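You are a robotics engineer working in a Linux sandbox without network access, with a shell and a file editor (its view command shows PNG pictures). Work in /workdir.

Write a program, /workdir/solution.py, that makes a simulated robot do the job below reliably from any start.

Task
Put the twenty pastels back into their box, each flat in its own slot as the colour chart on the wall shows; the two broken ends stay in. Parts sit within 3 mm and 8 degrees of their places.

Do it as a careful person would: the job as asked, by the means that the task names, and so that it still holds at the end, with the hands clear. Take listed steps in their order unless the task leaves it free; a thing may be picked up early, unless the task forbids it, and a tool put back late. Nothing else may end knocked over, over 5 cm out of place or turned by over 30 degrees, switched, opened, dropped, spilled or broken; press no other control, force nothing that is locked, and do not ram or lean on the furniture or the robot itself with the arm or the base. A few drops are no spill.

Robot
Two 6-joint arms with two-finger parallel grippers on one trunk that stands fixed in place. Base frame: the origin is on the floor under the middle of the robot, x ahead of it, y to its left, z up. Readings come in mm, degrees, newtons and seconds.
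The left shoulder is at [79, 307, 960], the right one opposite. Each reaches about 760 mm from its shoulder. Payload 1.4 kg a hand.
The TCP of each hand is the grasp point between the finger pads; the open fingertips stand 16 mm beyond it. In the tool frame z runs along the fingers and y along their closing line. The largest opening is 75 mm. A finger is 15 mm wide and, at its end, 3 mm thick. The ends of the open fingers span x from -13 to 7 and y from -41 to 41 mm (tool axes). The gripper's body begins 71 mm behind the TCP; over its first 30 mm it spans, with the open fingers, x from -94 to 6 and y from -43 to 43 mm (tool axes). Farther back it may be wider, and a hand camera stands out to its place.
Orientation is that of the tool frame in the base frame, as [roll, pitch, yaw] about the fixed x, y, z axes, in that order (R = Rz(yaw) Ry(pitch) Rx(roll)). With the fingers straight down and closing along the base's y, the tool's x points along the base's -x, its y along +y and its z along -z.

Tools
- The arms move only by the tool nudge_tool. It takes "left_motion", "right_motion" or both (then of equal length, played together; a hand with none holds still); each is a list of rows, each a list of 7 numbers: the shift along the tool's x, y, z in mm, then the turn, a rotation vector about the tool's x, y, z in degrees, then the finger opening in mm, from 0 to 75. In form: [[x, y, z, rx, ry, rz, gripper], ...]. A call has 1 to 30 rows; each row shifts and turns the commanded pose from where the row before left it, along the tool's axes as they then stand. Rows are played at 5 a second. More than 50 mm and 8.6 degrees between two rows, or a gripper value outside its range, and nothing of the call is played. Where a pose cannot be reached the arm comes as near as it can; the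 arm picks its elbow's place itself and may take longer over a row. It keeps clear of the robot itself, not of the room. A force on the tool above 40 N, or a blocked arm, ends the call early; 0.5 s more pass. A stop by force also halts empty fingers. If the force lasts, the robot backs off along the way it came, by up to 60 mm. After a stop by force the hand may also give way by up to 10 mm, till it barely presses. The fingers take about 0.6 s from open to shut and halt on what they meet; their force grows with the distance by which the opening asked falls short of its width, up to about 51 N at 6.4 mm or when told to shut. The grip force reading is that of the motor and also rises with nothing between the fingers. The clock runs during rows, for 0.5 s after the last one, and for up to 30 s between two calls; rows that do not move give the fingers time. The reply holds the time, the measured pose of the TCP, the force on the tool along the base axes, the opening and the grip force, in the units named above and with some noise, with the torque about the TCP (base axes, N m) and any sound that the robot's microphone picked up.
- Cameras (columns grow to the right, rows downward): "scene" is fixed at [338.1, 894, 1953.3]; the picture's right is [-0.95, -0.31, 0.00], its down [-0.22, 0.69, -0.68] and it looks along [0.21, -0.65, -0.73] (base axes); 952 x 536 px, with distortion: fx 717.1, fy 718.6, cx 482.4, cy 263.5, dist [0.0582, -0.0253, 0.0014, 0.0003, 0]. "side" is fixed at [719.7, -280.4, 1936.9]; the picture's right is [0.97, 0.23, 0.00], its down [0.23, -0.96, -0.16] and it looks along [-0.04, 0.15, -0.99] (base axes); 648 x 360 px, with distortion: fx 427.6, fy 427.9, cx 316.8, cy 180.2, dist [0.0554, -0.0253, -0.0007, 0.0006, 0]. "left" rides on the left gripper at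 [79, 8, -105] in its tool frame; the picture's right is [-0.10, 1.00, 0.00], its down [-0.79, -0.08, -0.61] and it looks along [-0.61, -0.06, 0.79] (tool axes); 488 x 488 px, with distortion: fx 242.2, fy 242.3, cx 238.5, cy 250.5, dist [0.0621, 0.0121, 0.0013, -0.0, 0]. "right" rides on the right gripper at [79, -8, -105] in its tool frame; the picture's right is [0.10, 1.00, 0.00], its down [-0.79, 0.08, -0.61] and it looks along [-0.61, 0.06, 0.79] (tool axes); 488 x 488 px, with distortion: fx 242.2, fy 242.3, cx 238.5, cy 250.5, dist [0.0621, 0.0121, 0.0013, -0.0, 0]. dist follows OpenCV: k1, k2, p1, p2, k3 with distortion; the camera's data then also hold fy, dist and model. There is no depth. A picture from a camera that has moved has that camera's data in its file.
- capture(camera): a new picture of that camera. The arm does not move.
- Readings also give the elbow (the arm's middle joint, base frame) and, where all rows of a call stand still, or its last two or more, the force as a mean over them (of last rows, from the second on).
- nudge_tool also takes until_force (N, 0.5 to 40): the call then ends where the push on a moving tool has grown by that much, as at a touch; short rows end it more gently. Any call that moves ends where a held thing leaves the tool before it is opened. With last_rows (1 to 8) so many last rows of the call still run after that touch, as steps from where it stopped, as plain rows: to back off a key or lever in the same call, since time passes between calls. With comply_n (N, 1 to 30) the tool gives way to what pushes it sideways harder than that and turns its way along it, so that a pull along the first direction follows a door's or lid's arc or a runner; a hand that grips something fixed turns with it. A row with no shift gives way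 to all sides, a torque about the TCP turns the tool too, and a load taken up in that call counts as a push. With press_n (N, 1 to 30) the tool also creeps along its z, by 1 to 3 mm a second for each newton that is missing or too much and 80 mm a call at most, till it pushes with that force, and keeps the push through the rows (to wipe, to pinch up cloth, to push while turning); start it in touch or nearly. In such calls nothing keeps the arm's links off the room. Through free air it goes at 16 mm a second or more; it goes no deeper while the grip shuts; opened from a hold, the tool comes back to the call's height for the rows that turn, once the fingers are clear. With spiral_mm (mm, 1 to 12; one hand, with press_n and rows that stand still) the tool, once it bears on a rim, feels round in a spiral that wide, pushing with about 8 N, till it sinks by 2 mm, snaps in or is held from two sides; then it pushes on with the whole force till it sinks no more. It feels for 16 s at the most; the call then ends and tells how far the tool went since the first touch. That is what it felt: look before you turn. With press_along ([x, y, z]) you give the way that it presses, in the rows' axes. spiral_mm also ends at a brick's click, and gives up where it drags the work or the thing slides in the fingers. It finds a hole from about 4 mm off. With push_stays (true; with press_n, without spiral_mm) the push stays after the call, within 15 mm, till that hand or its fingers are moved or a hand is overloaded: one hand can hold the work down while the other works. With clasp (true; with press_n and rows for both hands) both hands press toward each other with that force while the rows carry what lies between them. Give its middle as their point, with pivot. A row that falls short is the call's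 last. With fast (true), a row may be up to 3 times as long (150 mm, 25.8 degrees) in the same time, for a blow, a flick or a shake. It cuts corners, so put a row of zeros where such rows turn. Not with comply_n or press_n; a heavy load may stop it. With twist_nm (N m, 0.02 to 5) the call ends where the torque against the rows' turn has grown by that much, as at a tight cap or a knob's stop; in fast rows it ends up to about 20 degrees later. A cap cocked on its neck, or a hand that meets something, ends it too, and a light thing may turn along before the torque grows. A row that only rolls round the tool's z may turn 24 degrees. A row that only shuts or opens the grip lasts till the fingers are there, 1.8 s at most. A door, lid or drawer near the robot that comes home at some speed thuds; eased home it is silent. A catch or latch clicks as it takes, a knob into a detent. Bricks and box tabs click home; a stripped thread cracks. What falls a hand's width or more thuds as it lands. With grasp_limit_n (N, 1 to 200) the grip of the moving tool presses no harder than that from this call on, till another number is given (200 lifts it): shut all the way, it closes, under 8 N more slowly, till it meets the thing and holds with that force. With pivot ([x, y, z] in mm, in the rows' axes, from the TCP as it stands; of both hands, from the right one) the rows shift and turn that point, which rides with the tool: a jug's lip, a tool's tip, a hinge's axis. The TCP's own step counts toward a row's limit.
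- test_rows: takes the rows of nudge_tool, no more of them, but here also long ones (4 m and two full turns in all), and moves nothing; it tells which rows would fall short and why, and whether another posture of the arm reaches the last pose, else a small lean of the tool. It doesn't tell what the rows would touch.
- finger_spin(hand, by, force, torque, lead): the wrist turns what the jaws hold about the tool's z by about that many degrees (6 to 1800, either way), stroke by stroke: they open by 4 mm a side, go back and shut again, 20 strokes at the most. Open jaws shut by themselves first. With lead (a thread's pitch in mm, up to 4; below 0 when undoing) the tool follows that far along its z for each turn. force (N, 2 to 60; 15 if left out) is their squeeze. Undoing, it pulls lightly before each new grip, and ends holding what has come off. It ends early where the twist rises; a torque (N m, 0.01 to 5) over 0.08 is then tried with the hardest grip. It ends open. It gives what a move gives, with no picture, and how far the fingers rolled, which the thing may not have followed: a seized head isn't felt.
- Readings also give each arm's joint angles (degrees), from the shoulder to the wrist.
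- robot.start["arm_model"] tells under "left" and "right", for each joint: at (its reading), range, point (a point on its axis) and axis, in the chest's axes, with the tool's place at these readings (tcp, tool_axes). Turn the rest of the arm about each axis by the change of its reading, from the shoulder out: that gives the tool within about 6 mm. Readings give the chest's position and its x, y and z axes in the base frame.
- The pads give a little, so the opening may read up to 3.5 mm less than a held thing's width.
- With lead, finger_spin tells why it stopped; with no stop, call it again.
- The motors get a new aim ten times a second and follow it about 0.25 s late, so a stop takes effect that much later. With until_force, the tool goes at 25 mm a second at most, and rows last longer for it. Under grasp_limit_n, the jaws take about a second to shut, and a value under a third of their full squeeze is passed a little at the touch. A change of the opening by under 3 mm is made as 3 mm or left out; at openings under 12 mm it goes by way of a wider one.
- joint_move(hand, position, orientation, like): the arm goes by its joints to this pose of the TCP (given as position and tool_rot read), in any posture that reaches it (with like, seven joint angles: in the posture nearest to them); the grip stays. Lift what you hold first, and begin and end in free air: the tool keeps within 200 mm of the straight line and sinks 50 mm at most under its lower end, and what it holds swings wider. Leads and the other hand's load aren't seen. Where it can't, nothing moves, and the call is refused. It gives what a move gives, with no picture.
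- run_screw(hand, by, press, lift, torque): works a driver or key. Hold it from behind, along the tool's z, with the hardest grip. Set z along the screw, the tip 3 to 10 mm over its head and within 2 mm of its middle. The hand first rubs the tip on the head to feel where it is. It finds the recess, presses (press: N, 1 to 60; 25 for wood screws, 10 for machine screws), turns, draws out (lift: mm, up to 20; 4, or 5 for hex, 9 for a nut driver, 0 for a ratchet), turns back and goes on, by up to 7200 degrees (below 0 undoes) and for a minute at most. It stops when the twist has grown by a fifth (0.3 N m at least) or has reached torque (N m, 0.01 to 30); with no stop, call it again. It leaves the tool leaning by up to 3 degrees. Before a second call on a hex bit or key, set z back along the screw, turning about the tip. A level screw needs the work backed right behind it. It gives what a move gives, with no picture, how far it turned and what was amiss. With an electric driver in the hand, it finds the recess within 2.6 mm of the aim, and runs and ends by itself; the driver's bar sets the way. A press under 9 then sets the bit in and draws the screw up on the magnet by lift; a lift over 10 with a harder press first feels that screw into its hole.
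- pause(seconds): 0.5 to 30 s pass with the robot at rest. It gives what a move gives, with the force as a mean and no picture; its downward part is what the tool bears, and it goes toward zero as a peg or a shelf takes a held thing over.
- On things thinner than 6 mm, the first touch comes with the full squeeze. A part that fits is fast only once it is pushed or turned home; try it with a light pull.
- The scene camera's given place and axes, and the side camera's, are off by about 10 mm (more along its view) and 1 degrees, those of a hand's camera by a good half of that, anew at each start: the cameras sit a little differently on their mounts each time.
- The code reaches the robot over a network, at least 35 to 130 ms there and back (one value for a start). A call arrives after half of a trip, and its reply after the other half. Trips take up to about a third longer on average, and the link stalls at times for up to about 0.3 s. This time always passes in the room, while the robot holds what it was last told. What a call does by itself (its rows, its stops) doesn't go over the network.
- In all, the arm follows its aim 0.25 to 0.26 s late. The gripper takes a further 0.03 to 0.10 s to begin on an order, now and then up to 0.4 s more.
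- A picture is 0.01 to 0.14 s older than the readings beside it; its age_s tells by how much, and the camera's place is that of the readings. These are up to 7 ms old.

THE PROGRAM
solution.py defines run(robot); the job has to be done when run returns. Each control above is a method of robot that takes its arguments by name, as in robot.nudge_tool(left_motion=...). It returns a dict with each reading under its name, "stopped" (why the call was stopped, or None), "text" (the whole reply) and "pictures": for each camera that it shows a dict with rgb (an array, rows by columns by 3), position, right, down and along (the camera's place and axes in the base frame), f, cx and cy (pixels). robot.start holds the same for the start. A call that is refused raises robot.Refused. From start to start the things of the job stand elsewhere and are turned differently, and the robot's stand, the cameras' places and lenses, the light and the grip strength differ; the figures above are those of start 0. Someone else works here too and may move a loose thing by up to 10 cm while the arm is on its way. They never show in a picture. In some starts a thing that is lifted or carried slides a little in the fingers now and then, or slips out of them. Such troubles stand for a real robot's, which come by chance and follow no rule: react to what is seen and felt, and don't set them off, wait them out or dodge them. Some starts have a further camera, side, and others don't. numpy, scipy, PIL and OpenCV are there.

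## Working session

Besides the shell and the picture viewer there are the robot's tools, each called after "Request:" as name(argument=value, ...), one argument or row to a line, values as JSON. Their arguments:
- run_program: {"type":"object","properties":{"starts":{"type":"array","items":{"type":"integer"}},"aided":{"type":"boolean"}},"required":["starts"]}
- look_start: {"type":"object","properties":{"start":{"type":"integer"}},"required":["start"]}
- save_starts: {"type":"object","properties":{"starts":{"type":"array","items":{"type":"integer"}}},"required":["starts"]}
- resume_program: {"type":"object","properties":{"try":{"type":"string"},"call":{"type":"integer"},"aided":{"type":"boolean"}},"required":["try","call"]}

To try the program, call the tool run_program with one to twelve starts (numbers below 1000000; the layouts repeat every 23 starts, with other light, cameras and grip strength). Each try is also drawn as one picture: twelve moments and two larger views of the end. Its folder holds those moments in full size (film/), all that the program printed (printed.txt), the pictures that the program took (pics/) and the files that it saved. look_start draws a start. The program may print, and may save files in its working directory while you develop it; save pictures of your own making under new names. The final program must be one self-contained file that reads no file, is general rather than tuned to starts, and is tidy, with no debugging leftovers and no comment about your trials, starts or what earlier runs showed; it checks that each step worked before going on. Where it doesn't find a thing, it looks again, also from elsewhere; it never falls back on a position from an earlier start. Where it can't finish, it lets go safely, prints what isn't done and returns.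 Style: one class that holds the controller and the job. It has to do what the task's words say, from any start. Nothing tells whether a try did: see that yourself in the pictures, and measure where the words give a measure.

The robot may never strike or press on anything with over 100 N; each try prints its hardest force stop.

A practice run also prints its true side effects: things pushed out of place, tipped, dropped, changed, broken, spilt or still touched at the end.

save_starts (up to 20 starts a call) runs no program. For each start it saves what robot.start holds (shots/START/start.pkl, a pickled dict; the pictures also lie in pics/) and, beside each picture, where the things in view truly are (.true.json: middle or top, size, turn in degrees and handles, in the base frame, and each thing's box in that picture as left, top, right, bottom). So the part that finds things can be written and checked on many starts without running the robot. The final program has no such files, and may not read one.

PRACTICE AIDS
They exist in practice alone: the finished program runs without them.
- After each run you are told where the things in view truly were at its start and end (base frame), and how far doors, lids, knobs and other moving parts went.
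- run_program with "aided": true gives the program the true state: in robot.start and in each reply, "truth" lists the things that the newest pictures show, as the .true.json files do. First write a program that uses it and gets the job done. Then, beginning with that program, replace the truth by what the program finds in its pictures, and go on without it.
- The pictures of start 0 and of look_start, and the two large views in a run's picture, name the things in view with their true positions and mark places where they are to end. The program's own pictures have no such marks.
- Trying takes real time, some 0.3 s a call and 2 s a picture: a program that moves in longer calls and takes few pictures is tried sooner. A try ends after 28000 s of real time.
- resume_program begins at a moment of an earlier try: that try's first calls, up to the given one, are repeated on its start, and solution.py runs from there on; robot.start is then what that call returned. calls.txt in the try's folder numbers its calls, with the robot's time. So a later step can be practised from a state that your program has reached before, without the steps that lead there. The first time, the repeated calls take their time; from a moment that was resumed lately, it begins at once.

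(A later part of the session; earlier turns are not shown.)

Request:
run_program(
  starts=[147,148,149,150,151],
  aided=false,
)

```text
start 147: the program ran to its end; ended at 5560 s after 3786 calls; force stops 0; side effects: none; picture: runs/051_start147/film.png
truly, at the start (base frame, mm): black pastel middle [467.0, 229.0, 765.0], turned -158.0 degrees; dark grey pastel middle [453.0, -170.0, 765.0], turned -102.0 degrees; umber pastel middle [552.0, 43.0, 765.0], turned -4.0 degrees; navy blue pastel middle [467.0, 39.0, 765.0], turned -18.0 degrees; royal blue pastel middle [458.0, -84.0, 765.0], turned 135.0 degrees; sky blue pastel middle [400.0, -21.0, 765.0], turned -162.0 degrees; dark green pastel middle [533.0, 180.0, 765.0], turned 15.0 degrees; teal pastel middle [527.0, -343.0, 765.0], turned 160.0 degrees; light green pastel middle [525.0, -92.0, 765.0], turned -16.0 degrees; yellow pastel middle [604.0, 196.0, 765.0], turned 44.0 degrees; dark brown pastel middle [604.0, -388.0, 765.0], turned 25.0 degrees; sienna pastel middle [520.0, -200.0, 765.0], turned -126.0 degrees; violet pastel middle [511.0, 96.0, 765.0], turned -178.0 degrees; magenta pastel middle [398.0, 91.0, 765.0], turned 90.0 degrees; red pastel middle [560.0, -255.0, 765.0], turned -164.0 degrees; dark orange pastel middle [547.0, 237.0, 765.0], turned 118.0 degrees
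truly, at the end (base frame, mm): black pastel middle [639.0, -21.0, 771.0], turned 94.0 degrees; dark grey pastel middle [659.0, -19.0, 771.0], turned -86.0 degrees; umber pastel middle [677.0, -17.0, 771.0], turned -86.0 degrees; navy blue pastel middle [697.0, -16.0, 771.0], turned -86.0 degrees; royal blue pastel middle [717.0, -15.0, 771.0], turned 94.0 degrees; sky blue pastel middle [736.0, -13.0, 771.0], turned 94.0 degrees; dark green pastel middle [756.0, -12.0, 771.0], turned -86.0 degrees; teal pastel middle [774.0, -10.0, 771.0], turned 94.0 degrees; light green pastel middle [794.0, -9.0, 771.0], turned -86.0 degrees; yellow pastel middle [813.0, -7.0, 771.0], turned -86.0 degrees; dark brown pastel middle [641.0, -83.0, 771.0], turned 93.0 degrees; sienna pastel middle [661.0, -81.0, 771.0], turned -86.0 degrees; violet pastel middle [681.0, -80.0, 771.0], turned 94.0 degrees; magenta pastel middle [700.0, -78.0, 771.0], turned 94.0 degrees; red pastel middle [720.0, -76.0, 771.0], turned -86.0 degrees; dark orange pastel middle [547.0, 237.0, 765.0], turned 118.0 degrees
e dark orange pastel is nowhere to be seen
Trying again: the light orange pastel is nowhere to be seen
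Trying again: the dark orange pastel is nowhere to be seen
Trying again: the light orange pastel is nowhere to be seen
Trying again: the dark orange pastel is nowhere to be seen
Trying again: the light orange pastel is nowhere to be seen
Trying again: the dark orange pastel is nowhere to be seen
Trying again: the light orange pastel is nowhere to be seen
Trying again: the dark orange pastel is nowhere to be seen
The white pastel is in its slot.
Trying again: the light orange pastel is nowhere to be seen
The yellow pastel is in its slot.
The peach pastel is in its slot.
The light green pastel is in its slot.
Trying again: the light orange pastel is nowhere to be seen
The ochre pastel is in its slot.
The dark green pastel is in its slot.
The sky blue pastel is in its slot.
The teal pastel is in its slot.
Trying again: the light orange pastel is nowhere to be seen
The royal blue pastel is in its slot.
The red pastel is in its slot.
The magenta pastel is in its slot.
The navy blue pastel is in its slot.
The umber pastel is in its slot.
The violet pastel is in its slot.
Trying again: the dark orange pastel is not where it was
Trying again: the dark orange pastel is nowhere to be seen
Trying again: the dark orange pastel is nowhere to be seen
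The dark grey pastel is in its slot.
Trying again: the light orange pastel is nowhere to be seen
The sienna pastel is in its slot.
Trying again: the dark orange pastel is nowhere to be seen
Trying again: the light orange pastel is nowhere to be seen
Trying again: the dark orange pastel is nowhere to be seen
Trying again: the light orange pastel is nowhere to be seen
Trying again: the dark orange pastel is nowhere to be seen
Trying again: the light orange pastel is nowhere to be seen
Trying again: the dark orange pastel is nowhere to be seen
Trying again: the light orange pastel is nowhere to be seen
Trying again: the dark orange pastel is nowhere to be seen
Trying again: the light orange pastel is nowhere to be seen
Trying again: the dark orange pastel is nowhere to be seen
Trying again: the light orange pastel is nowhere to be seen
Trying again: the dark orange pastel is nowhere to be seen
Trying again: the light orange pastel is nowhere to be seen
Trying again: the dark orange pastel is nowhere to be seen
The dark brown pastel is in its slot.
The black pastel is in its slot.
Not in their slots: light orange, dark orange

start 148: the program ran to its end; ended at 2057 s after 1256 calls; force stops 0; side effects: none; picture: runs/051_start148/film.png
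truly, at the start (base frame, mm): black pastel middle [487.0, 240.0, 765.0], turned -3.0 degrees; dark grey pastel middle [415.0, -290.0, 765.0], turned -38.0 degrees; umber pastel middle [474.0, 314.0, 765.0], turned -112.0 degrees; navy blue pastel middle [409.0, -31.0, 765.0], turned 123.0 degrees; royal blue pastel middle [432.0, -100.0, 765.0], turned -90.0 degrees; sky blue pastel middle [503.0, 192.0, 765.0], turned -162.0 degrees; dark green pastel middle [353.0, 308.0, 765.0], turned 16.0 degrees; teal pastel middle [439.0, -200.0, 765.0], turned -122.0 degrees; light green pastel middle [476.0, 15.0, 765.0], turned 33.0 degrees; yellow pastel middle [306.0, 218.0, 765.0], turned -40.0 degrees; dark brown pastel middle [347.0, -26.0, 765.0], turned -153.0 degrees; sienna pastel middle [343.0, -274.0, 765.0], turned -140.0 degrees; violet pastel middle [490.0, -266.0, 765.0], turned -176.0 degrees; magenta pastel middle [475.0, 133.0, 765.0], turned -43.0 degrees; red pastel middle [365.0, -128.0, 765.0], turned -151.0 degrees; dark orange pastel middle [372.0, 218.0, 765.0], turned -88.0 degrees
truly, at the end (base frame, mm): black pastel middle [556.0, 77.0, 771.0], turned -86.0 degrees; dark grey pastel middle [576.0, 77.0, 771.0], turned 94.0 degrees; umber pastel middle [595.0, 79.0, 771.0], turned 93.0 degrees; navy blue pastel middle [615.0, 80.0, 771.0], turned 94.0 degrees; royal blue pastel middle [635.0, 81.0, 771.0], turned -86.0 degrees; sky blue pastel middle [654.0, 83.0, 771.0], turned 94.0 degrees; dark green pastel middle [674.0, 84.0, 771.0], turned 93.0 degrees; teal pastel middle [693.0, 86.0, 771.0], turned -86.0 degrees; light green pastel middle [712.0, 87.0, 771.0], turned -86.0 degrees; yellow pastel middle [731.0, 89.0, 771.0],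 turned 94.0 degrees; dark brown pastel middle [559.0, 14.0, 771.0], turned -86.0 degrees; sienna pastel middle [579.0, 15.0, 771.0], turned -86.0 degrees; violet pastel middle [598.0, 17.0, 771.0], turned -86.0 degrees; magenta pastel middle [618.0, 18.0, 771.0], turned 94.0 degrees; red pastel middle [637.0, 20.0, 771.0], turned -86.0 degrees; dark orange pastel middle [657.0, 21.0, 771.0], turned -86.0 degrees
The yellow pastel is in its slot.
The light green pastel is in its slot.
The ochre pastel is in its slot.
Trying again: the dark green pastel does not lie flat in its slot
The sky blue pastel is in its slot.
The white pastel is in its slot.
The teal pastel is in its slot.
The royal blue pastel is in its slot.
The navy blue pastel is in its slot.
The dark orange pastel is in its slot.
The light orange pastel is in its slot.
The red pastel is in its slot.
The dark grey pastel is in its slot.
The peach pastel is in its slot.
The umber pastel is in its slot.
The dark green pastel is in its slot.
The magenta pastel is in its slot.
The violet pastel is in its slot.
The sienna pastel is in its slot.
The black pastel is in its slot.
The dark brown pastel is in its slot.
All twenty pastels are in their slots.

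start 149: the program ran to its end; ended at 2780 s after 1761 calls; force stops 0; side effects: none; picture: runs/051_start149/film.png
truly, at the start (base frame, mm): black pastel middle [383.0, 156.0, 765.0], turned 90.0 degrees; dark grey pastel middle [511.0, -253.0, 765.0], turned -27.0 degrees; umber pastel middle [492.0, -110.0, 765.0], turned 131.0 degrees; navy blue pastel middle [344.0, -70.0, 765.0], turned -129.0 degrees; royal blue pastel middle [519.0, -205.0, 765.0], turned 13.0 degrees; sky blue pastel middle [373.0, -273.0, 765.0], turned -69.0 degrees; dark green pastel middle [393.0, 286.0, 765.0], turned 109.0 degrees; teal pastel middle [436.0, 28.0, 765.0], turned 80.0 degrees; light green pastel middle [502.0, -33.0, 765.0], turned -54.0 degrees; yellow pastel middle [420.0, 188.0, 765.0], turned 101.0 degrees; dark brown pastel middle [426.0, -136.0, 765.0], turned 170.0 degrees; sienna pastel middle [348.0, -160.0, 765.0], turned -167.0 degrees; violet pastel middle [544.0, -377.0, 765.0], turned 106.0 degrees; magenta pastel middle [554.0, 149.0, 765.0], turned 58.0 degrees; red pastel middle [495.0, -322.0, 765.0], turned 80.0 degrees; dark orange pastel middle [437.0, 110.0, 765.0], turned 171.0 degrees
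truly, at the end (base frame, mm): black pastel middle [594.0, -21.0, 771.0], turned -86.0 degrees; dark grey pastel middle [614.0, -22.0, 771.0], turned 94.0 degrees; umber pastel middle [633.0, -20.0, 771.0], turned 94.0 degrees; navy blue pastel middle [652.0, -19.0, 771.0], turned 94.0 degrees; royal blue pastel middle [672.0, -18.0, 771.0], turned 94.0 degrees; sky blue pastel middle [692.0, -16.0, 771.0], turned -86.0 degrees; dark green pastel middle [711.0, -15.0, 771.0], turned 94.0 degrees; teal pastel middle [730.0, -13.0, 771.0], turned -86.0 degrees; light green pastel middle [749.0, -11.0, 771.0], turned 94.0 degrees; yellow pastel middle [769.0, -9.0, 771.0], turned 94.0 degrees; dark brown pastel middle [597.0, -85.0, 771.0], turned 94.0 degrees; sienna pastel middle [617.0, -84.0, 771.0], turned 94.0 degrees; violet pastel middle [636.0, -82.0, 771.0], turned -86.0 degrees; magenta pastel middle [655.0, -81.0, 771.0], turned -86.0 degrees; red pastel middle [675.0, -79.0, 771.0], turned -86.0 degrees; dark orange pastel middle [695.0, -78.0, 771.0], turned -86.0 degrees
Trying again: the box is not where it was
Trying again: the white pastel does not go into its slot
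Trying again: the yellow pastel does not go into its slot
The light green pastel is in its slot.
The teal pastel is in its slot.
The yellow pastel is in its slot.
The peach pastel is in its slot.
Trying again: the white pastel does not go into its slot
The sky blue pastel is in its slot.
The dark green pastel is in its slot.
The royal blue pastel is in its slot.
The navy blue pastel is in its slot.
The light orange pastel is in its slot.
The umber pastel is in its slot.
The ochre pastel is in its slot.
The dark grey pastel is in its slot.
The dark orange pastel is in its slot.
The red pastel is in its slot.
The white pastel is in its slot.
Trying again: the fingers do not get down beside the dark brown pastel
Trying again: the box is not where it was
The violet pastel is in its slot.
The magenta pastel is in its slot.
The sienna pastel is in its slot.
The black pastel is in its slot.
The dark brown pastel is in its slot.
All twenty pastels are in their slots.

start 150: the program ran to its end; ended at 2066 s after 1238 calls; force stops 0; side effects: none; picture: runs/051_start150/film.png
truly, at the start (base frame, mm): black pastel middle [550.0, 159.0, 765.0], turned -91.0 degrees; dark grey pastel middle [477.0, 69.0, 765.0], turned 71.0 degrees; umber pastel middle [560.0, 28.0, 765.0], turned -1.0 degrees; navy blue pastel middle [554.0, -298.0, 765.0], turned -147.0 degrees; royal blue pastel middle [492.0, -322.0, 765.0], turned 122.0 degrees; sky blue pastel middle [568.0, -24.0, 765.0], turned -66.0 degrees; dark green pastel middle [393.0, 126.0, 765.0], turned 131.0 degrees; teal pastel middle [424.0, -368.0, 765.0], turned 65.0 degrees; light green pastel middle [458.0, -485.0, 765.0], turned 110.0 degrees; yellow pastel middle [499.0, -145.0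, 765.0], turned -20.0 degrees; dark brown pastel middle [573.0, -393.0, 765.0], turned -53.0 degrees; sienna pastel middle [596.0, -476.0, 765.0], turned -69.0 degrees; violet pastel middle [508.0, -20.0, 765.0], turned 80.0 degrees; magenta pastel middle [535.0, 81.0, 765.0], turned 97.0 degrees; red pastel middle [538.0, -462.0, 765.0], turned 116.0 degrees; dark orange pastel middle [453.0, -77.0, 765.0], turned 119.0 degrees
truly, at the end (base frame, mm): black pastel middle [639.0, -127.0, 776.0], turned -86.0 degrees; dark grey pastel middle [658.0, -131.0, 771.0], turned 94.0 degrees; umber pastel middle [677.0, -130.0, 771.0], turned -87.0 degrees; navy blue pastel middle [697.0, -129.0, 771.0], turned -87.0 degrees; royal blue pastel middle [717.0, -128.0, 771.0], turned -86.0 degrees; sky blue pastel middle [736.0, -126.0, 771.0], turned 94.0 degrees; dark green pastel middle [756.0, -125.0, 771.0], turned 94.0 degrees; teal pastel middle [775.0, -123.0, 771.0], turned -86.0 degrees; light green pastel middle [794.0, -122.0, 771.0], turned 94.0 degrees; yellow pastel middle [814.0, -120.0, 771.0], turned -86.0 degrees; dark brown pastel middle [641.0, -194.0, 771.0], turned 94.0 degrees; sienna pastel middle [660.0, -193.0, 771.0], turned 93.0 degrees; violet pastel middle [680.0, -192.0, 771.0], turned -86.0 degrees; magenta pastel middle [700.0, -190.0, 771.0], turned -87.0 degrees; red pastel middle [719.0, -189.0, 771.0], turned -86.0 degrees; dark orange pastel middle [739.0, -188.0, 771.0], turned -86.0 degrees
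The white pastel is in its slot.
The yellow pastel is in its slot.
The light green pastel is in its slot.
The ochre pastel is in its slot.
The teal pastel is in its slot.
The peach pastel is in its slot.
Trying again: the dark green pastel lies out of reach for this grasp
Trying again: the sky blue pastel lies out of reach for this grasp
The light orange pastel is in its slot.
The royal blue pastel is in its slot.
The dark orange pastel is in its slot.
The red pastel is in its slot.
The navy blue pastel is in its slot.
The umber pastel is in its slot.
Trying again: the violet pastel does not lie flat in its slot
The sienna pastel is in its slot.
The dark green pastel is in its slot.
The dark grey pastel is in its slot.
The sky blue pastel is in its slot.
The magenta pastel is in its slot.
The violet pastel is in its slot.
The dark brown pastel is in its slot.
The black pastel is in its slot.
All twenty pastels are in their slots.

start 151: the program ran to its end; ended at 2260 s after 1400 calls; force stops 0; side effects: none; picture: runs/051_start151/film.png
truly, at the start (base frame, mm): black pastel middle [386.0, 81.0, 765.0], turned -45.0 degrees; dark grey pastel middle [540.0, 109.0, 765.0], turned -64.0 degrees; umber pastel middle [503.0, 187.0, 765.0], turned -35.0 degrees; navy blue pastel middle [375.0, -176.0, 765.0], turned -133.0 degrees; royal blue pastel middle [494.0, 1.0, 765.0], turned 83.0 degrees; sky blue pastel middle [466.0, -120.0, 765.0], turned -78.0 degrees; dark green pastel middle [399.0, 255.0, 765.0], turned 46.0 degrees; teal pastel middle [440.0, -312.0, 765.0], turned 150.0 degrees; light green pastel middle [525.0, 38.0, 765.0], turned -88.0 degrees; yellow pastel middle [438.0, 326.0, 765.0], turned 79.0 degrees;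 dark brown pastel middle [441.0, 144.0, 765.0], turned 178.0 degrees; sienna pastel middle [506.0, -333.0, 765.0], turned -48.0 degrees; violet pastel middle [459.0, -230.0, 765.0], turned -58.0 degrees; magenta pastel middle [490.0, 257.0, 765.0], turned 129.0 degrees; red pastel middle [433.0, -49.0, 765.0], turned -55.0 degrees; dark orange pastel middle [386.0, -86.0, 765.0], turned -92.0 degrees
truly, at the end (base frame, mm): black pastel middle [590.0, 26.0, 771.0], turned -86.0 degrees; dark grey pastel middle [610.0, 28.0, 771.0], turned -87.0 degrees; umber pastel middle [629.0, 29.0, 771.0], turned -87.0 degrees; navy blue pastel middle [648.0, 31.0, 771.0], turned -87.0 degrees; royal blue pastel middle [669.0, 32.0, 771.0], turned -86.0 degrees; sky blue pastel middle [688.0, 33.0, 771.0], turned 94.0 degrees; dark green pastel middle [708.0, 35.0, 771.0], turned -87.0 degrees; teal pastel middle [726.0, 37.0, 771.0], turned 94.0 degrees; light green pastel middle [745.0, 38.0, 771.0], turned -86.0 degrees; yellow pastel middle [765.0, 40.0, 771.0], turned -87.0 degrees; dark brown pastel middle [592.0, -35.0, 771.0], turned 93.0 degrees; sienna pastel middle [612.0, -34.0, 771.0], turned 93.0 degrees; violet pastel middle [632.0, -33.0, 771.0], turned -87.0 degrees; magenta pastel middle [651.0, -31.0, 771.0], turned 93.0 degrees; red pastel middle [671.0, -29.0, 771.0], turned -87.0 degrees; dark orange pastel middle [690.0, -28.0, 771.0], turned -87.0 degrees
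The white pastel is in its slot.
The yellow pastel is in its slot.
The light green pastel is in its slot.
The ochre pastel is in its slot.
The dark green pastel is in its slot.
The peach pastel is in its slot.
The sky blue pastel is in its slot.
The light orange pastel is in its slot.
The teal pastel is in its slot.
The royal blue pastel is in its slot.
The dark orange pastel is in its slot.
The red pastel is in its slot.
The navy blue pastel is in its slot.
The umber pastel is in its slot.
The magenta pastel is in its slot.
The dark grey pastel is in its slot.
The violet pastel is in its slot.
The sienna pastel is in its slot.
The black pastel is in its slot.
Trying again: the dark brown pastel does not lie flat in its slot
Trying again: the fingers do not get down beside the dark brown pastel
Trying again: the dark brown pastel does not lie flat in its slot
Trying again: the fingers do not get down beside the dark brown pastel
Trying again: the dark brown pastel does not lie flat in its slot
Trying again: the fingers have missed the dark brown pastel
Trying again: the dark brown pastel does not lie flat in its slot
The dark brown pastel is in its slot.
All twenty pastels are in their slots.
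```

```bash
cd /workdir && ls runs/051_start147 runs/051_start147/film | head -30; ls runs/051_start147/pics | wc -l; ls runs/051_start147/pics | sort -n | head -12; head -c 1500 runs/051_start147/printed.txt; echo; head -12 runs/051_start147/calls.txt | cut -c1-200; cat harness.py | head -80
```

```text
runs/051_start147:
calls.txt
film
film.png
pics
printed.txt
solution.py

runs/051_start147/film:
00_0s.png
01_131s.png
02_249s.png
03_592s.png
04_902s.png
05_1376s.png
06_1888s.png
07_2713s.png
08_3165s.png
09_3893s.png
10_4544s.png
11_5560s.png
2072
000_left.json
000_left.png
000_right.json
000_right.png
000_scene.json
000_scene.png
000_side.json
000_side.png
006_left.json
006_left.png
009_left.json
009_left.png
Trying again: the light orange pastel is nowhere to be seen
Trying again: the dark orange pastel is nowhere to be seen
Trying again: the light orange pastel is nowhere to be seen
Trying again: the dark orange pastel is nowhere to be seen
Trying again: the light orange pastel is nowhere to be seen
Trying again: the dark orange pastel is nowhere to be seen
Trying again: the light orange pastel is nowhere to be seen
Trying again: the dark orange pastel is nowhere to be seen
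Trying again: the light orange pastel is nowhere to be seen
Trying again: the dark orange pastel is nowhere to be seen
The white pastel is in its slot.
Trying again: the light orange pastel is nowhere to be seen
The yellow pastel is in its slot.
The peach pastel is in its slot.
The light green pastel is in its slot.
Trying again: the light orange pastel is nowhere to be seen
The ochre pastel is in its slot.
The dark green pastel is in its slot.
The sky blue pastel is in its slot.
The teal pastel is in its slot.
Trying again: the light orange pastel is nowhere to be seen
The royal blue pastel is in its slot.
The red pastel is in its slot.
The magenta pastel is in its slot.
The navy blue pastel is in its slot.
The umber pastel is in its slot.
The violet pastel is in its slot.
Trying again: the dark orange pastel is not where it was
Trying again: the dark orange pastel is nowhere to be seen
Trying again: the dark orange pastel is nowhere to be seen
The dark grey pastel is in its slot.
Trying again: the light ora
1 1.0 s joint_move
2 2.4 s joint_move
3 7.8 s nudge_tool
4 8.6 s joint_move
5 8.7 s capture
6 11.1 s nudge_tool
7 11.9 s joint_move
8 12.0 s capture
9 15.2 s nudge_tool
10 16.0 s joint_move
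11 16.1 s capture
12 18.3 s nudge_tool

import pickle, time, traceback
np.set_printoptions(suppress=True, linewidth=220, formatter={'float': lambda x: f'{x:.2f}'})
LIMIT=2300
class Limit(Exception): pass
class Spy:
    def __init__(s, robot): s.r=robot; s.start=robot.start; s.Refused=robot.Refused; s.log=[]; s.n=0; s.last=robot.start
    def __getattr__(s, name):
        def call(**k):
            if len(s.log)>=LIMIT: raise Limit()
            r=getattr(s.r,name)(**k); s.n+=1
            s.log.append((s.n,name,k,{a:b for a,b in r.items() if a not in('pictures','text') and (a!='truth' or name=='capture')}))
            s.truth=r.get('truth')
            if r.get('heard'):
                print(f'[{s.n} 0s] HEARD',r['heard'])
                if 'crash' in str(r['heard']): s.broke=True
            if 'time_s' in r and name!='capture': s.last=r
            return r
        return call
class Dev(PastelJob):
    views=[]; marks={}
    def look(s, arm):
        v=PastelJob.look(s,arm); v.n=s.robot.n; v.truth=s.robot.log[-1][3].get('truth'); v.box=getattr(s,'box',None); v.homes=[p.home for p in s.pastels]; v.held=arm.held and (arm.held.pastel.index,arm.held.pose.copy()); v.width=arm.width
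        for u in s.views[-40:-30]: u.tones=None
        s.views.append(v); return v
    def search(s,pastel):
        if s.robot.__dict__.get('broke') and pastel.tries>2: pastel.tries=99; raise RuntimeError('given up '+pastel.name)
        PastelJob.search(s,pastel)
    def say(s,*a): print(f'[{s.robot.n} {s.robot.last.get("time_s",0):.0f}s]',*[f'{x:.2f}' if isinstance(x,float) else x for x in a])
    def rep(s,arm,entry,what):
        hold=arm.held.pose@flat(0,0,arm.held.grasp.yaw,0); P=inverse(s.box)@arm.tip@hold; off=apply(P@inverse(entry.pose),entry.point)-entry.point
        s.say('  ',what,'off',off,'mid',P[2,3],'rot',np.degrees(turn_of(P[:3,:3]@entry.pose[:3,:3].T)),'w',arm.width,arm.grip,'b',arm.held.pose[1,3],s.true(arm.held.pastel,what=='press'))
    def true(s,pastel,fresh=False):
        if 'truth' not in s.robot.start: return ''
        T=s.robot.truth; return ''.join(f"T z={t['centre'][2]:.0f} tilt={t['tilt']} foot={t['foot_top_z'][0]-760:.0f}" for t in T or [] if t['name']==pastel.name+' pastel')
    def state(s): return {k:v for k,v in s.__dict__.items() if k not in('robot','dbg','mishaps')}
    def mark(s): s.marks[s.robot.n]=pickle.dumps(s.state())
    def dump(s):
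        for v in s.views: v.tones=None
        pickle.dump(dict(views=s.views,log=s.robot.log,state=s.state(),marks=s.marks),open('dev.pkl','wb'))
def run(robot):
    if RESUME: j=Dev.__new__(Dev); j.robot=Spy(robot); j.mishaps=(RuntimeError,robot.Refused)
    else: j=Dev(Spy(robot))
    try:
        if RESUME:
            import base64,zlib; j.robot.n=RESUME[0]; j.__dict__.update(pickle.loads(zlib.decompress(base64.b64decode(RESUME[1]))))
        experiment(j)
    except Limit: print('call limit')
    except Exception: traceback.print_exc(file=__import__('sys').stdout)
    finally: j.dump(); print('\n'.join(['.'*200]*10))
```

View /workdir/runs/051_start147/film.png

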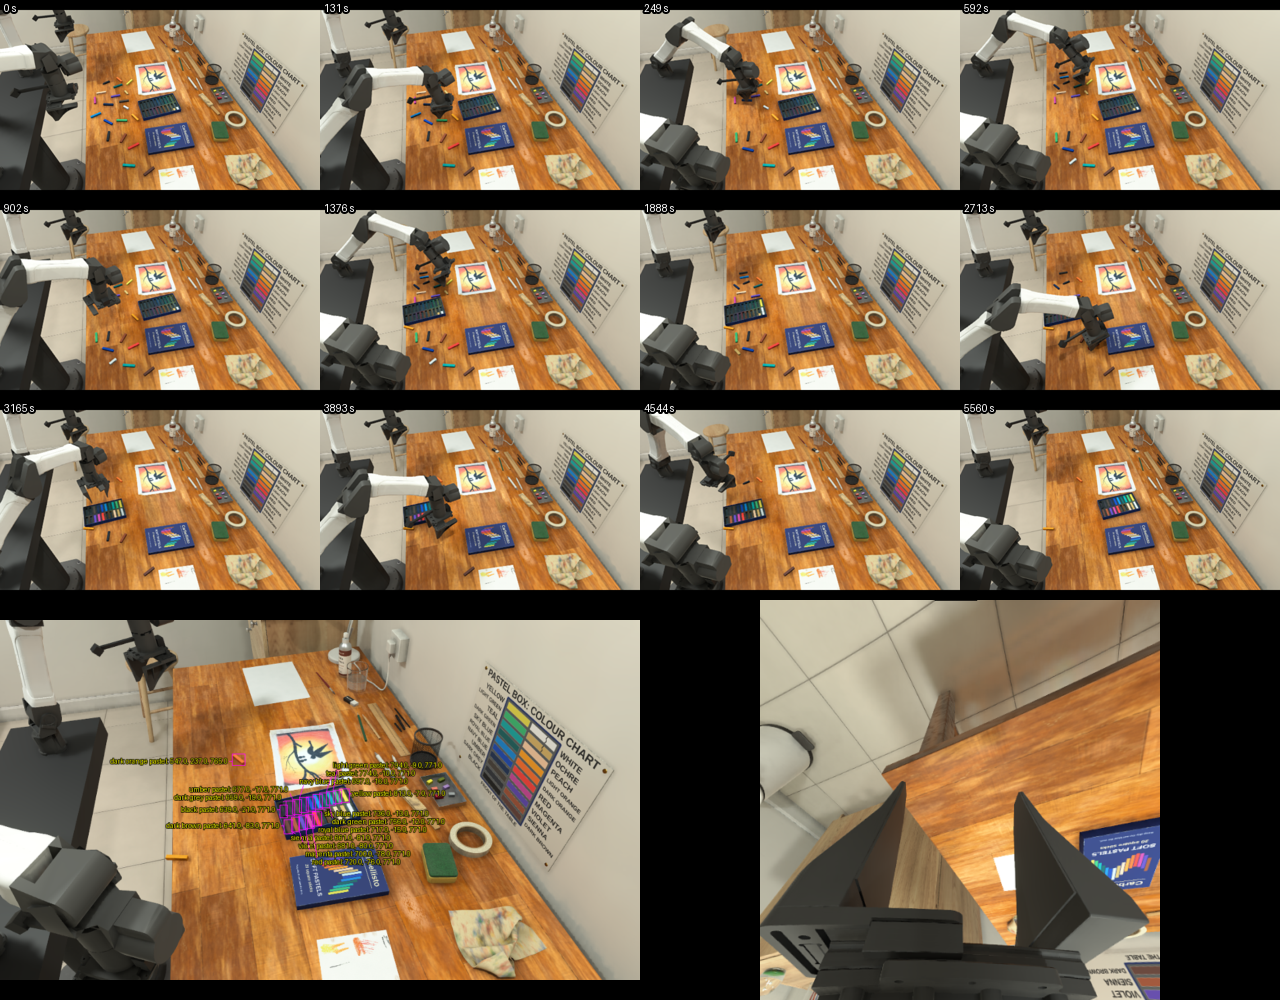

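```bash
cd /workdir && python3 - <<'EOF'
import cv2,numpy as np,glob
fs=sorted(glob.glob('runs/051_start147/pics/*_left.png')+glob.glob('runs/051_start147/pics/*_right.png'),key=lambda f:int(f.split('/')[-1].split('_')[0]))
print([f.split('/')[-1] for f in fs[:30]])
L=[f for f in fs[2:28]]
ims=[cv2.imread(f) for f in [L[0],L[1],L[4],L[12],L[15],L[16]]]
cv2.imwrite('v/a.png',np.vstack([np.hstack(ims[:3]),np.hstack(ims[3:])]))
EOF
cat runs/051_start147/pics/006_left.json | head -c 900; echo; cat dev.py | sed -n 9,60p; cat mkrep.py | head -30
```

```text
['000_left.png', '000_right.png', '006_left.png', '009_left.png', '013_left.png', '016_left.png', '020_left.png', '024_left.png', '027_left.png', '031_left.png', '034_left.png', '038_left.png', '041_left.png', '045_left.png', '052_right.png', '055_right.png', '059_right.png', '062_right.png', '066_right.png', '070_right.png', '073_right.png', '077_right.png', '080_right.png', '084_right.png', '087_right.png', '091_right.png', '095_right.png', '116_right.png', '137_left.png', '153_left.png']
{"position": [449.5, 466.7, 1013.2], "right": [0.9998, 0.0024, -0.0212], "down": [0.0119, -0.8845, 0.4663], "along": [-0.0176, -0.4665, -0.8843], "f": 242.2, "cx": 238.5, "cy": 250.5, "fy": 242.3, "dist": [0.0621, 0.0121, 0.0013, -0.0, 0], "model": "radial", "age_s": 0.137}
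def oldlog(path):
    L=pickle.load(open(path+'/log.pkl','rb')); j=PastelJob.__new__(PastelJob); j.robot=Record(start=L[0][2]); j.arms=[j.make_arm(h) for h in HANDS]
    import kin
    V=[]; last=L[0][2]; C=None; A={h:kin.Arm(last,h) for h in HANDS}
    for n,k,r in L:
        if 'left_position' in r: last=r; C=k.get('C')
        for a in j.arms:
            if n=='capture' and a.hand in r['pictures']:
                q=j.refine_joints(a,j.read_joints(a,last),j.picture_pose(r['pictures'][a.hand])@inverse(a.mount)); qc=np.degrees(A[a.hand].ik(C[a.hand],np.radians(q))[0]); sl=np.tanh((q-qc)/.3)
                V.append(Record(arm=a,q=q,qc=qc,slack=sl,rgb=r['pictures'][a.hand]['rgb'],pose=j.camera_pose(a,q),truth=r.get('truth'),width=last[a.hand+'_gripper_width']))
    for a in j.arms:
        j.find_fingers(a,[v for v in V if v.arm is a and v.width>70][:12])
    for v in V: v.clear=j.clear_mask(v.arm,v.width); v.pose=j.camera_pose(v.arm,v.q,v.slack)
    return j,V
def show(ims,name='a',cols=None):
    if isinstance(ims,list):
        cols=cols or len(ims); ims=ims+[ims[0]*0]*(-len(ims)%cols); ims=np.vstack([np.hstack(ims[i:i+cols]) for i in range(0,len(ims),cols)])
    Image.fromarray(np.clip(ims,0,255).astype(np.uint8)).save(f'/workdir/v/{name}.png')
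RUNS=[f'runs/007_start{s}' for s in range(101,109)]+['runs/006_start0','runs/006_start35']
def truth_of(V):
    T={}
    for v in V:
        for t in v.truth or []: T[t['name'].replace(' pastel','')]=t
    return T
def calibrated(r):
    if not os.path.exists(r+'/cal.pkl'):
        j,V=oldlog(r); W=j.calibrate([v for v in V if v.width>70][:24]); pickle.dump((j.arms,W,j.dbg),open(r+'/cal.pkl','wb'))
    j=PastelJob.__new__(PastelJob); j.arms,W,j.dbg=pickle.load(open(r+'/cal.pkl','rb')); return j,W
def prep(j,W):
    for a in j.arms:
        a.wood=np.array([.39,.56]); U=[v for v in W if v.arm is a]
        a.wood=np.median([j.wood_tone(v)[:2] for v in U],0)
        for v in U: v.tones=None
def similarity(A,B):
    M,_=cv2.estimateAffinePartial2D(np.float32(A),np.float32(B),method=cv2.LMEDS); return M
def outline(im,j,v,pose,L,z=1,col=(255,255,255),off=(0,0)):
    c=(j.pixels(v,apply(pose,j.corners(L)))+.5-off)*z-.5; cv2.polylines(im,[np.round(cv2.convexHull(c.astype(np.float32))*16).astype(np.int32)],True,col,1,cv2.LINE_AA,4); return tuple(c.max(0).astype(int))
def mkp(j): j.pastels=[Record(name=n,colour=np.array(c),length=L,slot=np.array([x,y],float),slot_length=sl,home=False,pose=None) for n,c,L,x,y,sl in CHART]
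def load(r):
    D=pickle.load(open(glob.glob(f'/workdir/runs/{r}*')[0]+'/dev.pkl','rb')); j=PastelJob.__new__(PastelJob); j.__dict__.update(D['state']); return j,{v.n:v for v in D['views']},D['log']
def bright(im,g=.6): return (255*(im/255)**g).astype(np.uint8)
def trace(j,L):
    C={}; Q={}; out=[]
    for n,name,k,r in L:
        if name=='joint_move': C[k['hand']]=frame(Rotation.from_euler('xyz',k['orientation'],degrees=True).as_matrix(),k['position'])
        for a in j.arms:
            rows=k.get(a.hand+'_motion')
            if rows:
                A=[j.ideal_joints(a,C[a.hand])]
                for row in rows: C[a.hand]=C[a.hand]@twist(row[:6]); A.append(j.ideal_joints(a,C[a.hand]))
                out.append(Record(n=n,arm=a,aims=np.array(A),q0=Q[a.hand],q=j.ideal_joints(a,j.read_pose(a,r)),r=r))
            if a.hand+'_position' in r and name!='capture': Q[a.hand]=j.ideal_joints(a,j.read_pose(a,r))
import sys
from dev import *
r,n0,n1,what=sys.argv[1],int(sys.argv[2]),int(sys.argv[3]),sys.argv[4]
j,V,L=load(r); C=[(n,name,k) for n,name,k,x in L if n0<n<=n1]
open('solution.py','w').write(f'''
C={C!r}
def rep(n,r):
    print(n,r.get('left_position'),r.get('left_tool_rot'),r.get('left_gripper_width'),[(t['centre'],t['tilt'],t.get('turn'),t['foot_top_z']) for t in r.get('truth') or [] if t['name']=={what!r}+' pastel'],[(t['centre']) for t in r.get('truth') or [] if t['name']=='violet pastel'])
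def run(robot):
    rep(0,robot.start)
    for n,name,k in C:
        rep(n,getattr(robot,name)(**k))
        rep(n,robot.capture(camera='left'))
    print('\\n'.join(['.'*150]*14))
''')
```

View /workdir/v/a.png

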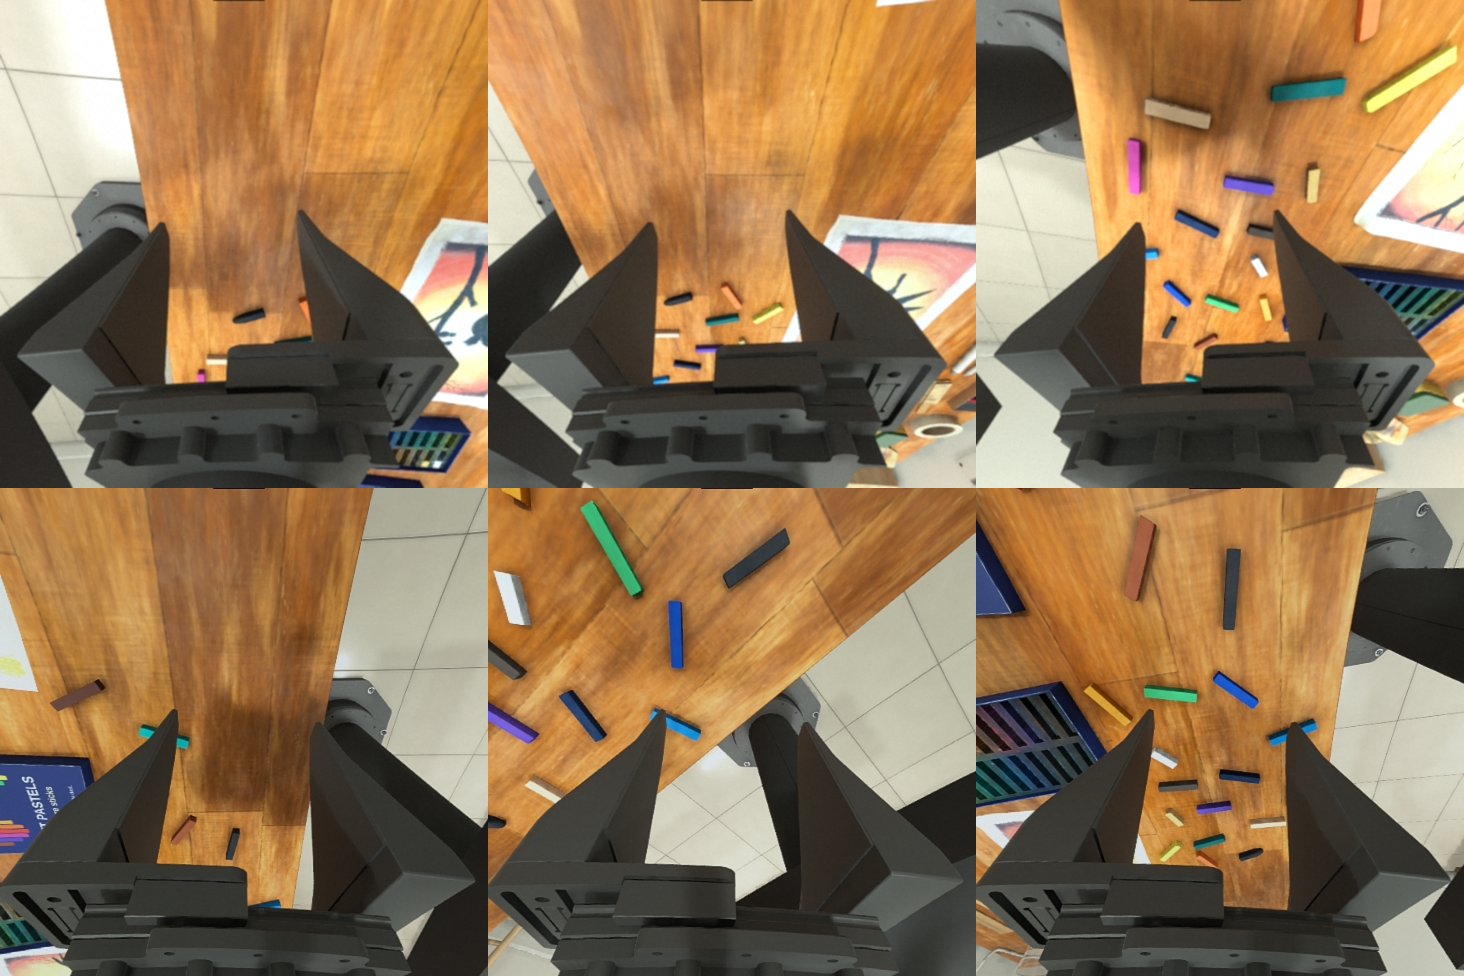

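```bash
cd /workdir && ls runs | wc -l && ls shots | tr '\n' ' '; cat > t141.py <<'EOF'
import cv2,numpy as np,glob,os
seen=set()
for r in sorted(glob.glob('runs/*_start*'),reverse=True):
    s=int(r.split('start')[1].split('_')[0]) if r.split('start')[1].split('_')[0].isdigit() else None
    if s in seen: continue
    out=[]
    for h in('left','right'):
        fs=sorted(glob.glob(r+f'/pics/*_{h}.png'),key=lambda f:int(f.split('/')[-1].split('_')[0]))[1:13]
        if len(fs)<12 or int(fs[0].split('/')[-1].split('_')[0])>70: break
        W=[];G=[];sat=[];F=[]
        for f in fs:
            im=cv2.imread(f)[...,::-1].astype(np.float32); L=np.log(cv2.GaussianBlur(im,(0,0),.7)+6); T=np.dstack([L[...,0]-L[...,1],L[...,1]-L[...,2],L.mean(2)])
            t=T[:210].reshape(-1,3); w=(t[:,0]>.15)&(t[:,1]>.2)&(t[:,0]<.9)
            W.append(np.median(t[w],0)); sat.append((im[:210].reshape(-1,3)[w,0]>250).mean())
            G.append(np.median(T[385:400,150:330].reshape(-1,3),0))
        W=np.median(W,0);G=np.median(G,0)
        out.append(f'{h[0]} wood {W[0]:.2f} {W[1]:.2f} {W[2]:.2f} grip {G[0]:5.2f} {G[1]:5.2f} {G[2]:.2f} sat {np.mean(sat):.2f}')
    if len(out)==2: seen.add(s); print(s,s%23,' | '.join(out))
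EOF
python3 t141.py | sort -k2,2n
```

```text
97
0 1 10 11 12 13 14 15 16 17 18 19 2 20 21 22 3 4 5 6 7 8 9 0 0 l wood 0.36 0.53 4.83 grip  0.03  0.03 4.28 sat 0.02 | r wood 0.44 0.55 4.68 grip  0.32  0.38 4.91 sat 0.05
115 0 l wood 0.36 0.54 4.77 grip  0.02  0.06 3.96 sat 0.01 | r wood 0.39 0.56 4.70 grip  0.01  0.06 4.02 sat 0.00
138 0 l wood 0.36 0.58 4.90 grip  0.06  0.14 4.07 sat 0.06 | r wood 0.40 0.54 4.81 grip  0.03  0.02 4.11 sat 0.00
116 1 l wood 0.41 0.63 4.65 grip  0.06  0.13 3.59 sat 0.00 | r wood 0.39 0.62 4.68 grip  0.03  0.10 3.99 sat 0.00
139 1 l wood 0.40 0.53 4.88 grip  0.06  0.05 4.02 sat 0.12 | r wood 0.39 0.53 4.74 grip -0.02 -0.02 4.13 sat 0.00
117 2 l wood 0.42 0.56 4.49 grip  0.03  0.03 3.65 sat 0.00 | r wood 0.45 0.57 4.47 grip -0.01 -0.00 3.96 sat 0.00
140 2 l wood 0.42 0.63 4.69 grip  0.06  0.12 3.89 sat 0.01 | r wood 0.43 0.63 4.62 grip  0.08  0.13 3.80 sat 0.00
118 3 l wood 0.39 0.52 4.61 grip  0.04  0.04 3.49 sat 0.00 | r wood 0.44 0.59 4.49 grip  0.04  0.05 3.84 sat 0.00
141 3 l wood 0.40 0.53 4.67 grip  0.03  0.06 3.73 sat 0.00 | r wood 0.44 0.57 4.56 grip  0.06  0.06 3.83 sat 0.00
119 4 l wood 0.44 0.59 4.70 grip  0.09  0.10 3.50 sat 0.01 | r wood 0.47 0.61 4.56 grip  0.06  0.07 3.96 sat 0.00
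142 4 l wood 0.35 0.53 4.61 grip -0.02  0.01 3.94 sat 0.00 | r wood 0.35 0.47 4.64 grip -0.04 -0.03 3.60 sat 0.00
120 5 l wood 0.43 0.64 4.45 grip  0.08  0.14 3.53 sat 0.00 | r wood 0.45 0.65 4.44 grip -0.01  0.07 3.89 sat 0.00
143 5 l wood 0.39 0.56 4.73 grip -0.05  0.02 3.87 sat 0.01 | r wood 0.40 0.57 4.63 grip -0.06  0.00 3.97 sat 0.00
121 6 l wood 0.44 0.56 4.75 grip  0.12  0.09 3.67 sat 0.00 | r wood 0.40 0.53 4.73 grip  0.07  0.05 4.03 sat 0.00
144 6 l wood 0.43 0.58 4.64 grip  0.01  0.03 3.91 sat 0.00 | r wood 0.43 0.58 4.63 grip  0.04  0.07 3.68 sat 0.00
122 7 l wood 0.38 0.49 4.74 grip  0.05  0.02 3.91 sat 0.00 | r wood 0.55 0.68 4.57 grip  0.16  0.15 3.95 sat 0.00
145 7 l wood 0.38 0.52 4.69 grip  0.02  0.02 3.91 sat 0.00 | r wood 0.38 0.52 4.61 grip  0.10  0.05 4.68 sat 0.00
123 8 l wood 0.38 0.52 4.88 grip  0.05  0.04 4.14 sat 0.02 | r wood 0.39 0.52 4.83 grip -0.04 -0.03 4.26 sat 0.02
146 8 l wood 0.47 0.62 4.66 grip  0.09  0.10 4.00 sat 0.00 | r wood 0.44 0.61 4.67 grip  0.07  0.09 3.63 sat 0.00
101 9 l wood 0.36 0.55 4.64 grip -0.04  0.01 3.91 sat 0.00 | r wood 0.35 0.53 4.65 grip -0.11 -0.04 4.20 sat 0.00
124 9 l wood 0.32 0.53 4.59 grip -0.06  0.01 3.83 sat 0.00 | r wood 0.41 0.56 4.61 grip  0.01  0.05 3.66 sat 0.00
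147 9 l wood 0.38 0.60 4.86 grip  0.05  0.11 3.81 sat 0.06 | r wood 0.38 0.62 4.75 grip  0.01  0.09 4.07 sat 0.00
102 10 l wood 0.41 0.56 4.76 grip  0.06  0.09 3.99 sat 0.02 | r wood 0.41 0.60 4.57 grip  0.03  0.08 3.91 sat 0.00
125 10 l wood 0.37 0.58 4.95 grip  0.04  0.11 4.18 sat 0.17 | r wood 0.36 0.59 4.74 grip -0.01  0.06 4.03 sat 0.00
148 10 l wood 0.41 0.55 4.49 grip  0.06  0.06 3.54 sat 0.00 | r wood 0.44 0.60 4.61 grip  0.08  0.09 3.96 sat 0.00
103 11 l wood 0.38 0.56 4.84 grip  0.03  0.07 3.97 sat 0.06 | r wood 0.38 0.55 4.70 grip -0.01  0.04 3.75 sat 0.00
126 11 l wood 0.39 0.51 4.73 grip  0.06  0.04 3.94 sat 0.00 | r wood 0.39 0.53 4.72 grip  0.01  0.02 3.96 sat 0.00
149 11 l wood 0.37 0.56 4.92 grip  0.06  0.10 4.11 sat 0.06 | r wood 0.35 0.52 4.85 grip -0.08 -0.04 4.24 sat 0.01
104 12 l wood 0.39 0.52 4.57 grip  0.03  0.04 3.72 sat 0.00 | r wood 0.39 0.56 4.66 grip  0.01  0.03 3.76 sat 0.00
127 12 l wood 0.42 0.55 4.72 grip  0.07  0.09 3.87 sat 0.00 | r wood 0.41 0.59 4.67 grip  0.02  0.06 3.68 sat 0.00
150 12 l wood 0.39 0.54 4.82 grip  0.02  0.04 4.04 sat 0.02 | r wood 0.38 0.53 4.76 grip  0.00 -0.01 4.16 sat 0.00
35 12 l wood 0.46 0.60 4.66 grip  0.08  0.08 3.83 sat 0.00 | r wood 0.45 0.59 4.57 grip  0.07  0.06 3.84 sat 0.00
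105 13 l wood 0.37 0.57 4.65 grip  0.02  0.09 3.93 sat 0.00 | r wood 0.42 0.63 4.60 grip  0.05  0.13 3.93 sat 0.00
128 13 l wood 0.37 0.52 4.76 grip  0.03  0.05 3.97 sat 0.00 | r wood 0.36 0.52 4.52 grip -0.01  0.02 3.89 sat 0.00
151 13 l wood 0.40 0.54 4.63 grip  0.04  0.06 3.64 sat 0.00 | r wood 0.43 0.57 4.55 grip  0.06  0.08 3.98 sat 0.00
106 14 l wood 0.41 0.58 4.88 grip  0.06  0.08 3.95 sat 0.04 | r wood 0.36 0.55 4.74 grip -0.02  0.04 3.93 sat 0.00
129 14 l wood 0.40 0.57 4.72 grip -0.04  0.00 3.85 sat 0.00 | r wood 0.39 0.56 4.62 grip -0.00  0.05 3.79 sat 0.00
107 15 l wood 0.41 0.58 4.52 grip  0.05  0.08 3.65 sat 0.00 | r wood 0.44 0.63 4.53 grip  0.06  0.11 3.96 sat 0.00
130 15 l wood 0.49 0.63 4.59 grip  0.06  0.06 3.85 sat 0.00 | r wood 0.42 0.57 4.58 grip  0.03  0.04 3.70 sat 0.00
108 16 l wood 0.40 0.53 4.71 grip  0.04  0.05 3.68 sat 0.01 | r wood 0.39 0.54 4.67 grip  0.01  0.03 3.65 sat 0.01
131 16 l wood 0.36 0.56 4.84 grip  0.02  0.07 4.01 sat 0.03 | r wood 0.37 0.59 4.73 grip -0.07  0.02 3.77 sat 0.00
109 17 l wood 0.32 0.49 4.54 grip -0.06 -0.01 3.82 sat 0.00 | r wood 0.44 0.55 4.54 grip  0.05  0.02 3.70 sat 0.00
132 17 l wood 0.40 0.60 4.50 grip  0.05  0.12 3.74 sat 0.00 | r wood 0.39 0.56 4.52 grip -0.07 -0.01 3.96 sat 0.00
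110 18 l wood 0.39 0.62 4.82 grip -0.03  0.06 4.13 sat 0.01 | r wood 0.38 0.52 4.79 grip -0.07 -0.04 4.24 sat 0.00
133 18 l wood 0.39 0.59 4.72 grip  0.05  0.10 3.61 sat 0.00 | r wood 0.38 0.56 4.58 grip  0.00  0.05 3.63 sat 0.00
111 19 l wood 0.43 0.60 4.66 grip  0.08  0.10 3.61 sat 0.01 | r wood 0.41 0.59 4.52 grip  0.05  0.07 3.85 sat 0.00
134 19 l wood 0.41 0.55 4.78 grip  0.08  0.07 4.05 sat 0.01 | r wood 0.39 0.58 4.71 grip -0.05 -0.01 4.18 sat 0.00
112 20 l wood 0.37 0.55 4.81 grip  0.00  0.05 4.01 sat 0.04 | r wood 0.39 0.55 4.63 grip -0.01  0.03 4.02 sat 0.00
135 20 l wood 0.36 0.59 4.88 grip  0.02  0.10 4.03 sat 0.01 | r wood 0.38 0.60 4.85 grip  0.02  0.09 4.21 sat 0.02
113 21 l wood 0.45 0.56 4.74 grip  0.01  0.01 3.95 sat 0.01 | r wood 0.39 0.54 4.66 grip  0.00  0.02 3.80 sat 0.00
136 21 l wood 0.42 0.57 4.66 grip -0.02  0.01 3.99 sat 0.00 | r wood 0.40 0.57 4.65 grip  0.01  0.06 3.70 sat 0.00
114 22 l wood 0.40 0.57 4.70 grip  0.06  0.10 3.90 sat 0.00 | r wood 0.36 0.54 4.59 grip -0.01  0.03 3.99 sat 0.00
137 22 l wood 0.35 0.59 4.89 grip  0.04  0.12 3.66 sat 0.06 | r wood 0.39 0.60 4.83 grip  0.04  0.10 4.19 sat 0.02
```

Request:
save_starts(
  starts=[147,149,150,151],
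)

```text
shots/147: start.pkl, pics/000_scene.true.json, pics/000_right.true.json, pics/000_left.true.json, pics/000_side.true.json
shots/149: start.pkl, pics/000_scene.true.json, pics/000_right.true.json, pics/000_left.true.json, pics/000_side.true.json
shots/150: start.pkl, pics/000_scene.true.json, pics/000_right.true.json, pics/000_left.true.json, pics/000_side.true.json
shots/151: start.pkl, pics/000_scene.true.json, pics/000_right.true.json, pics/000_left.true.json, pics/000_side.true.json
```

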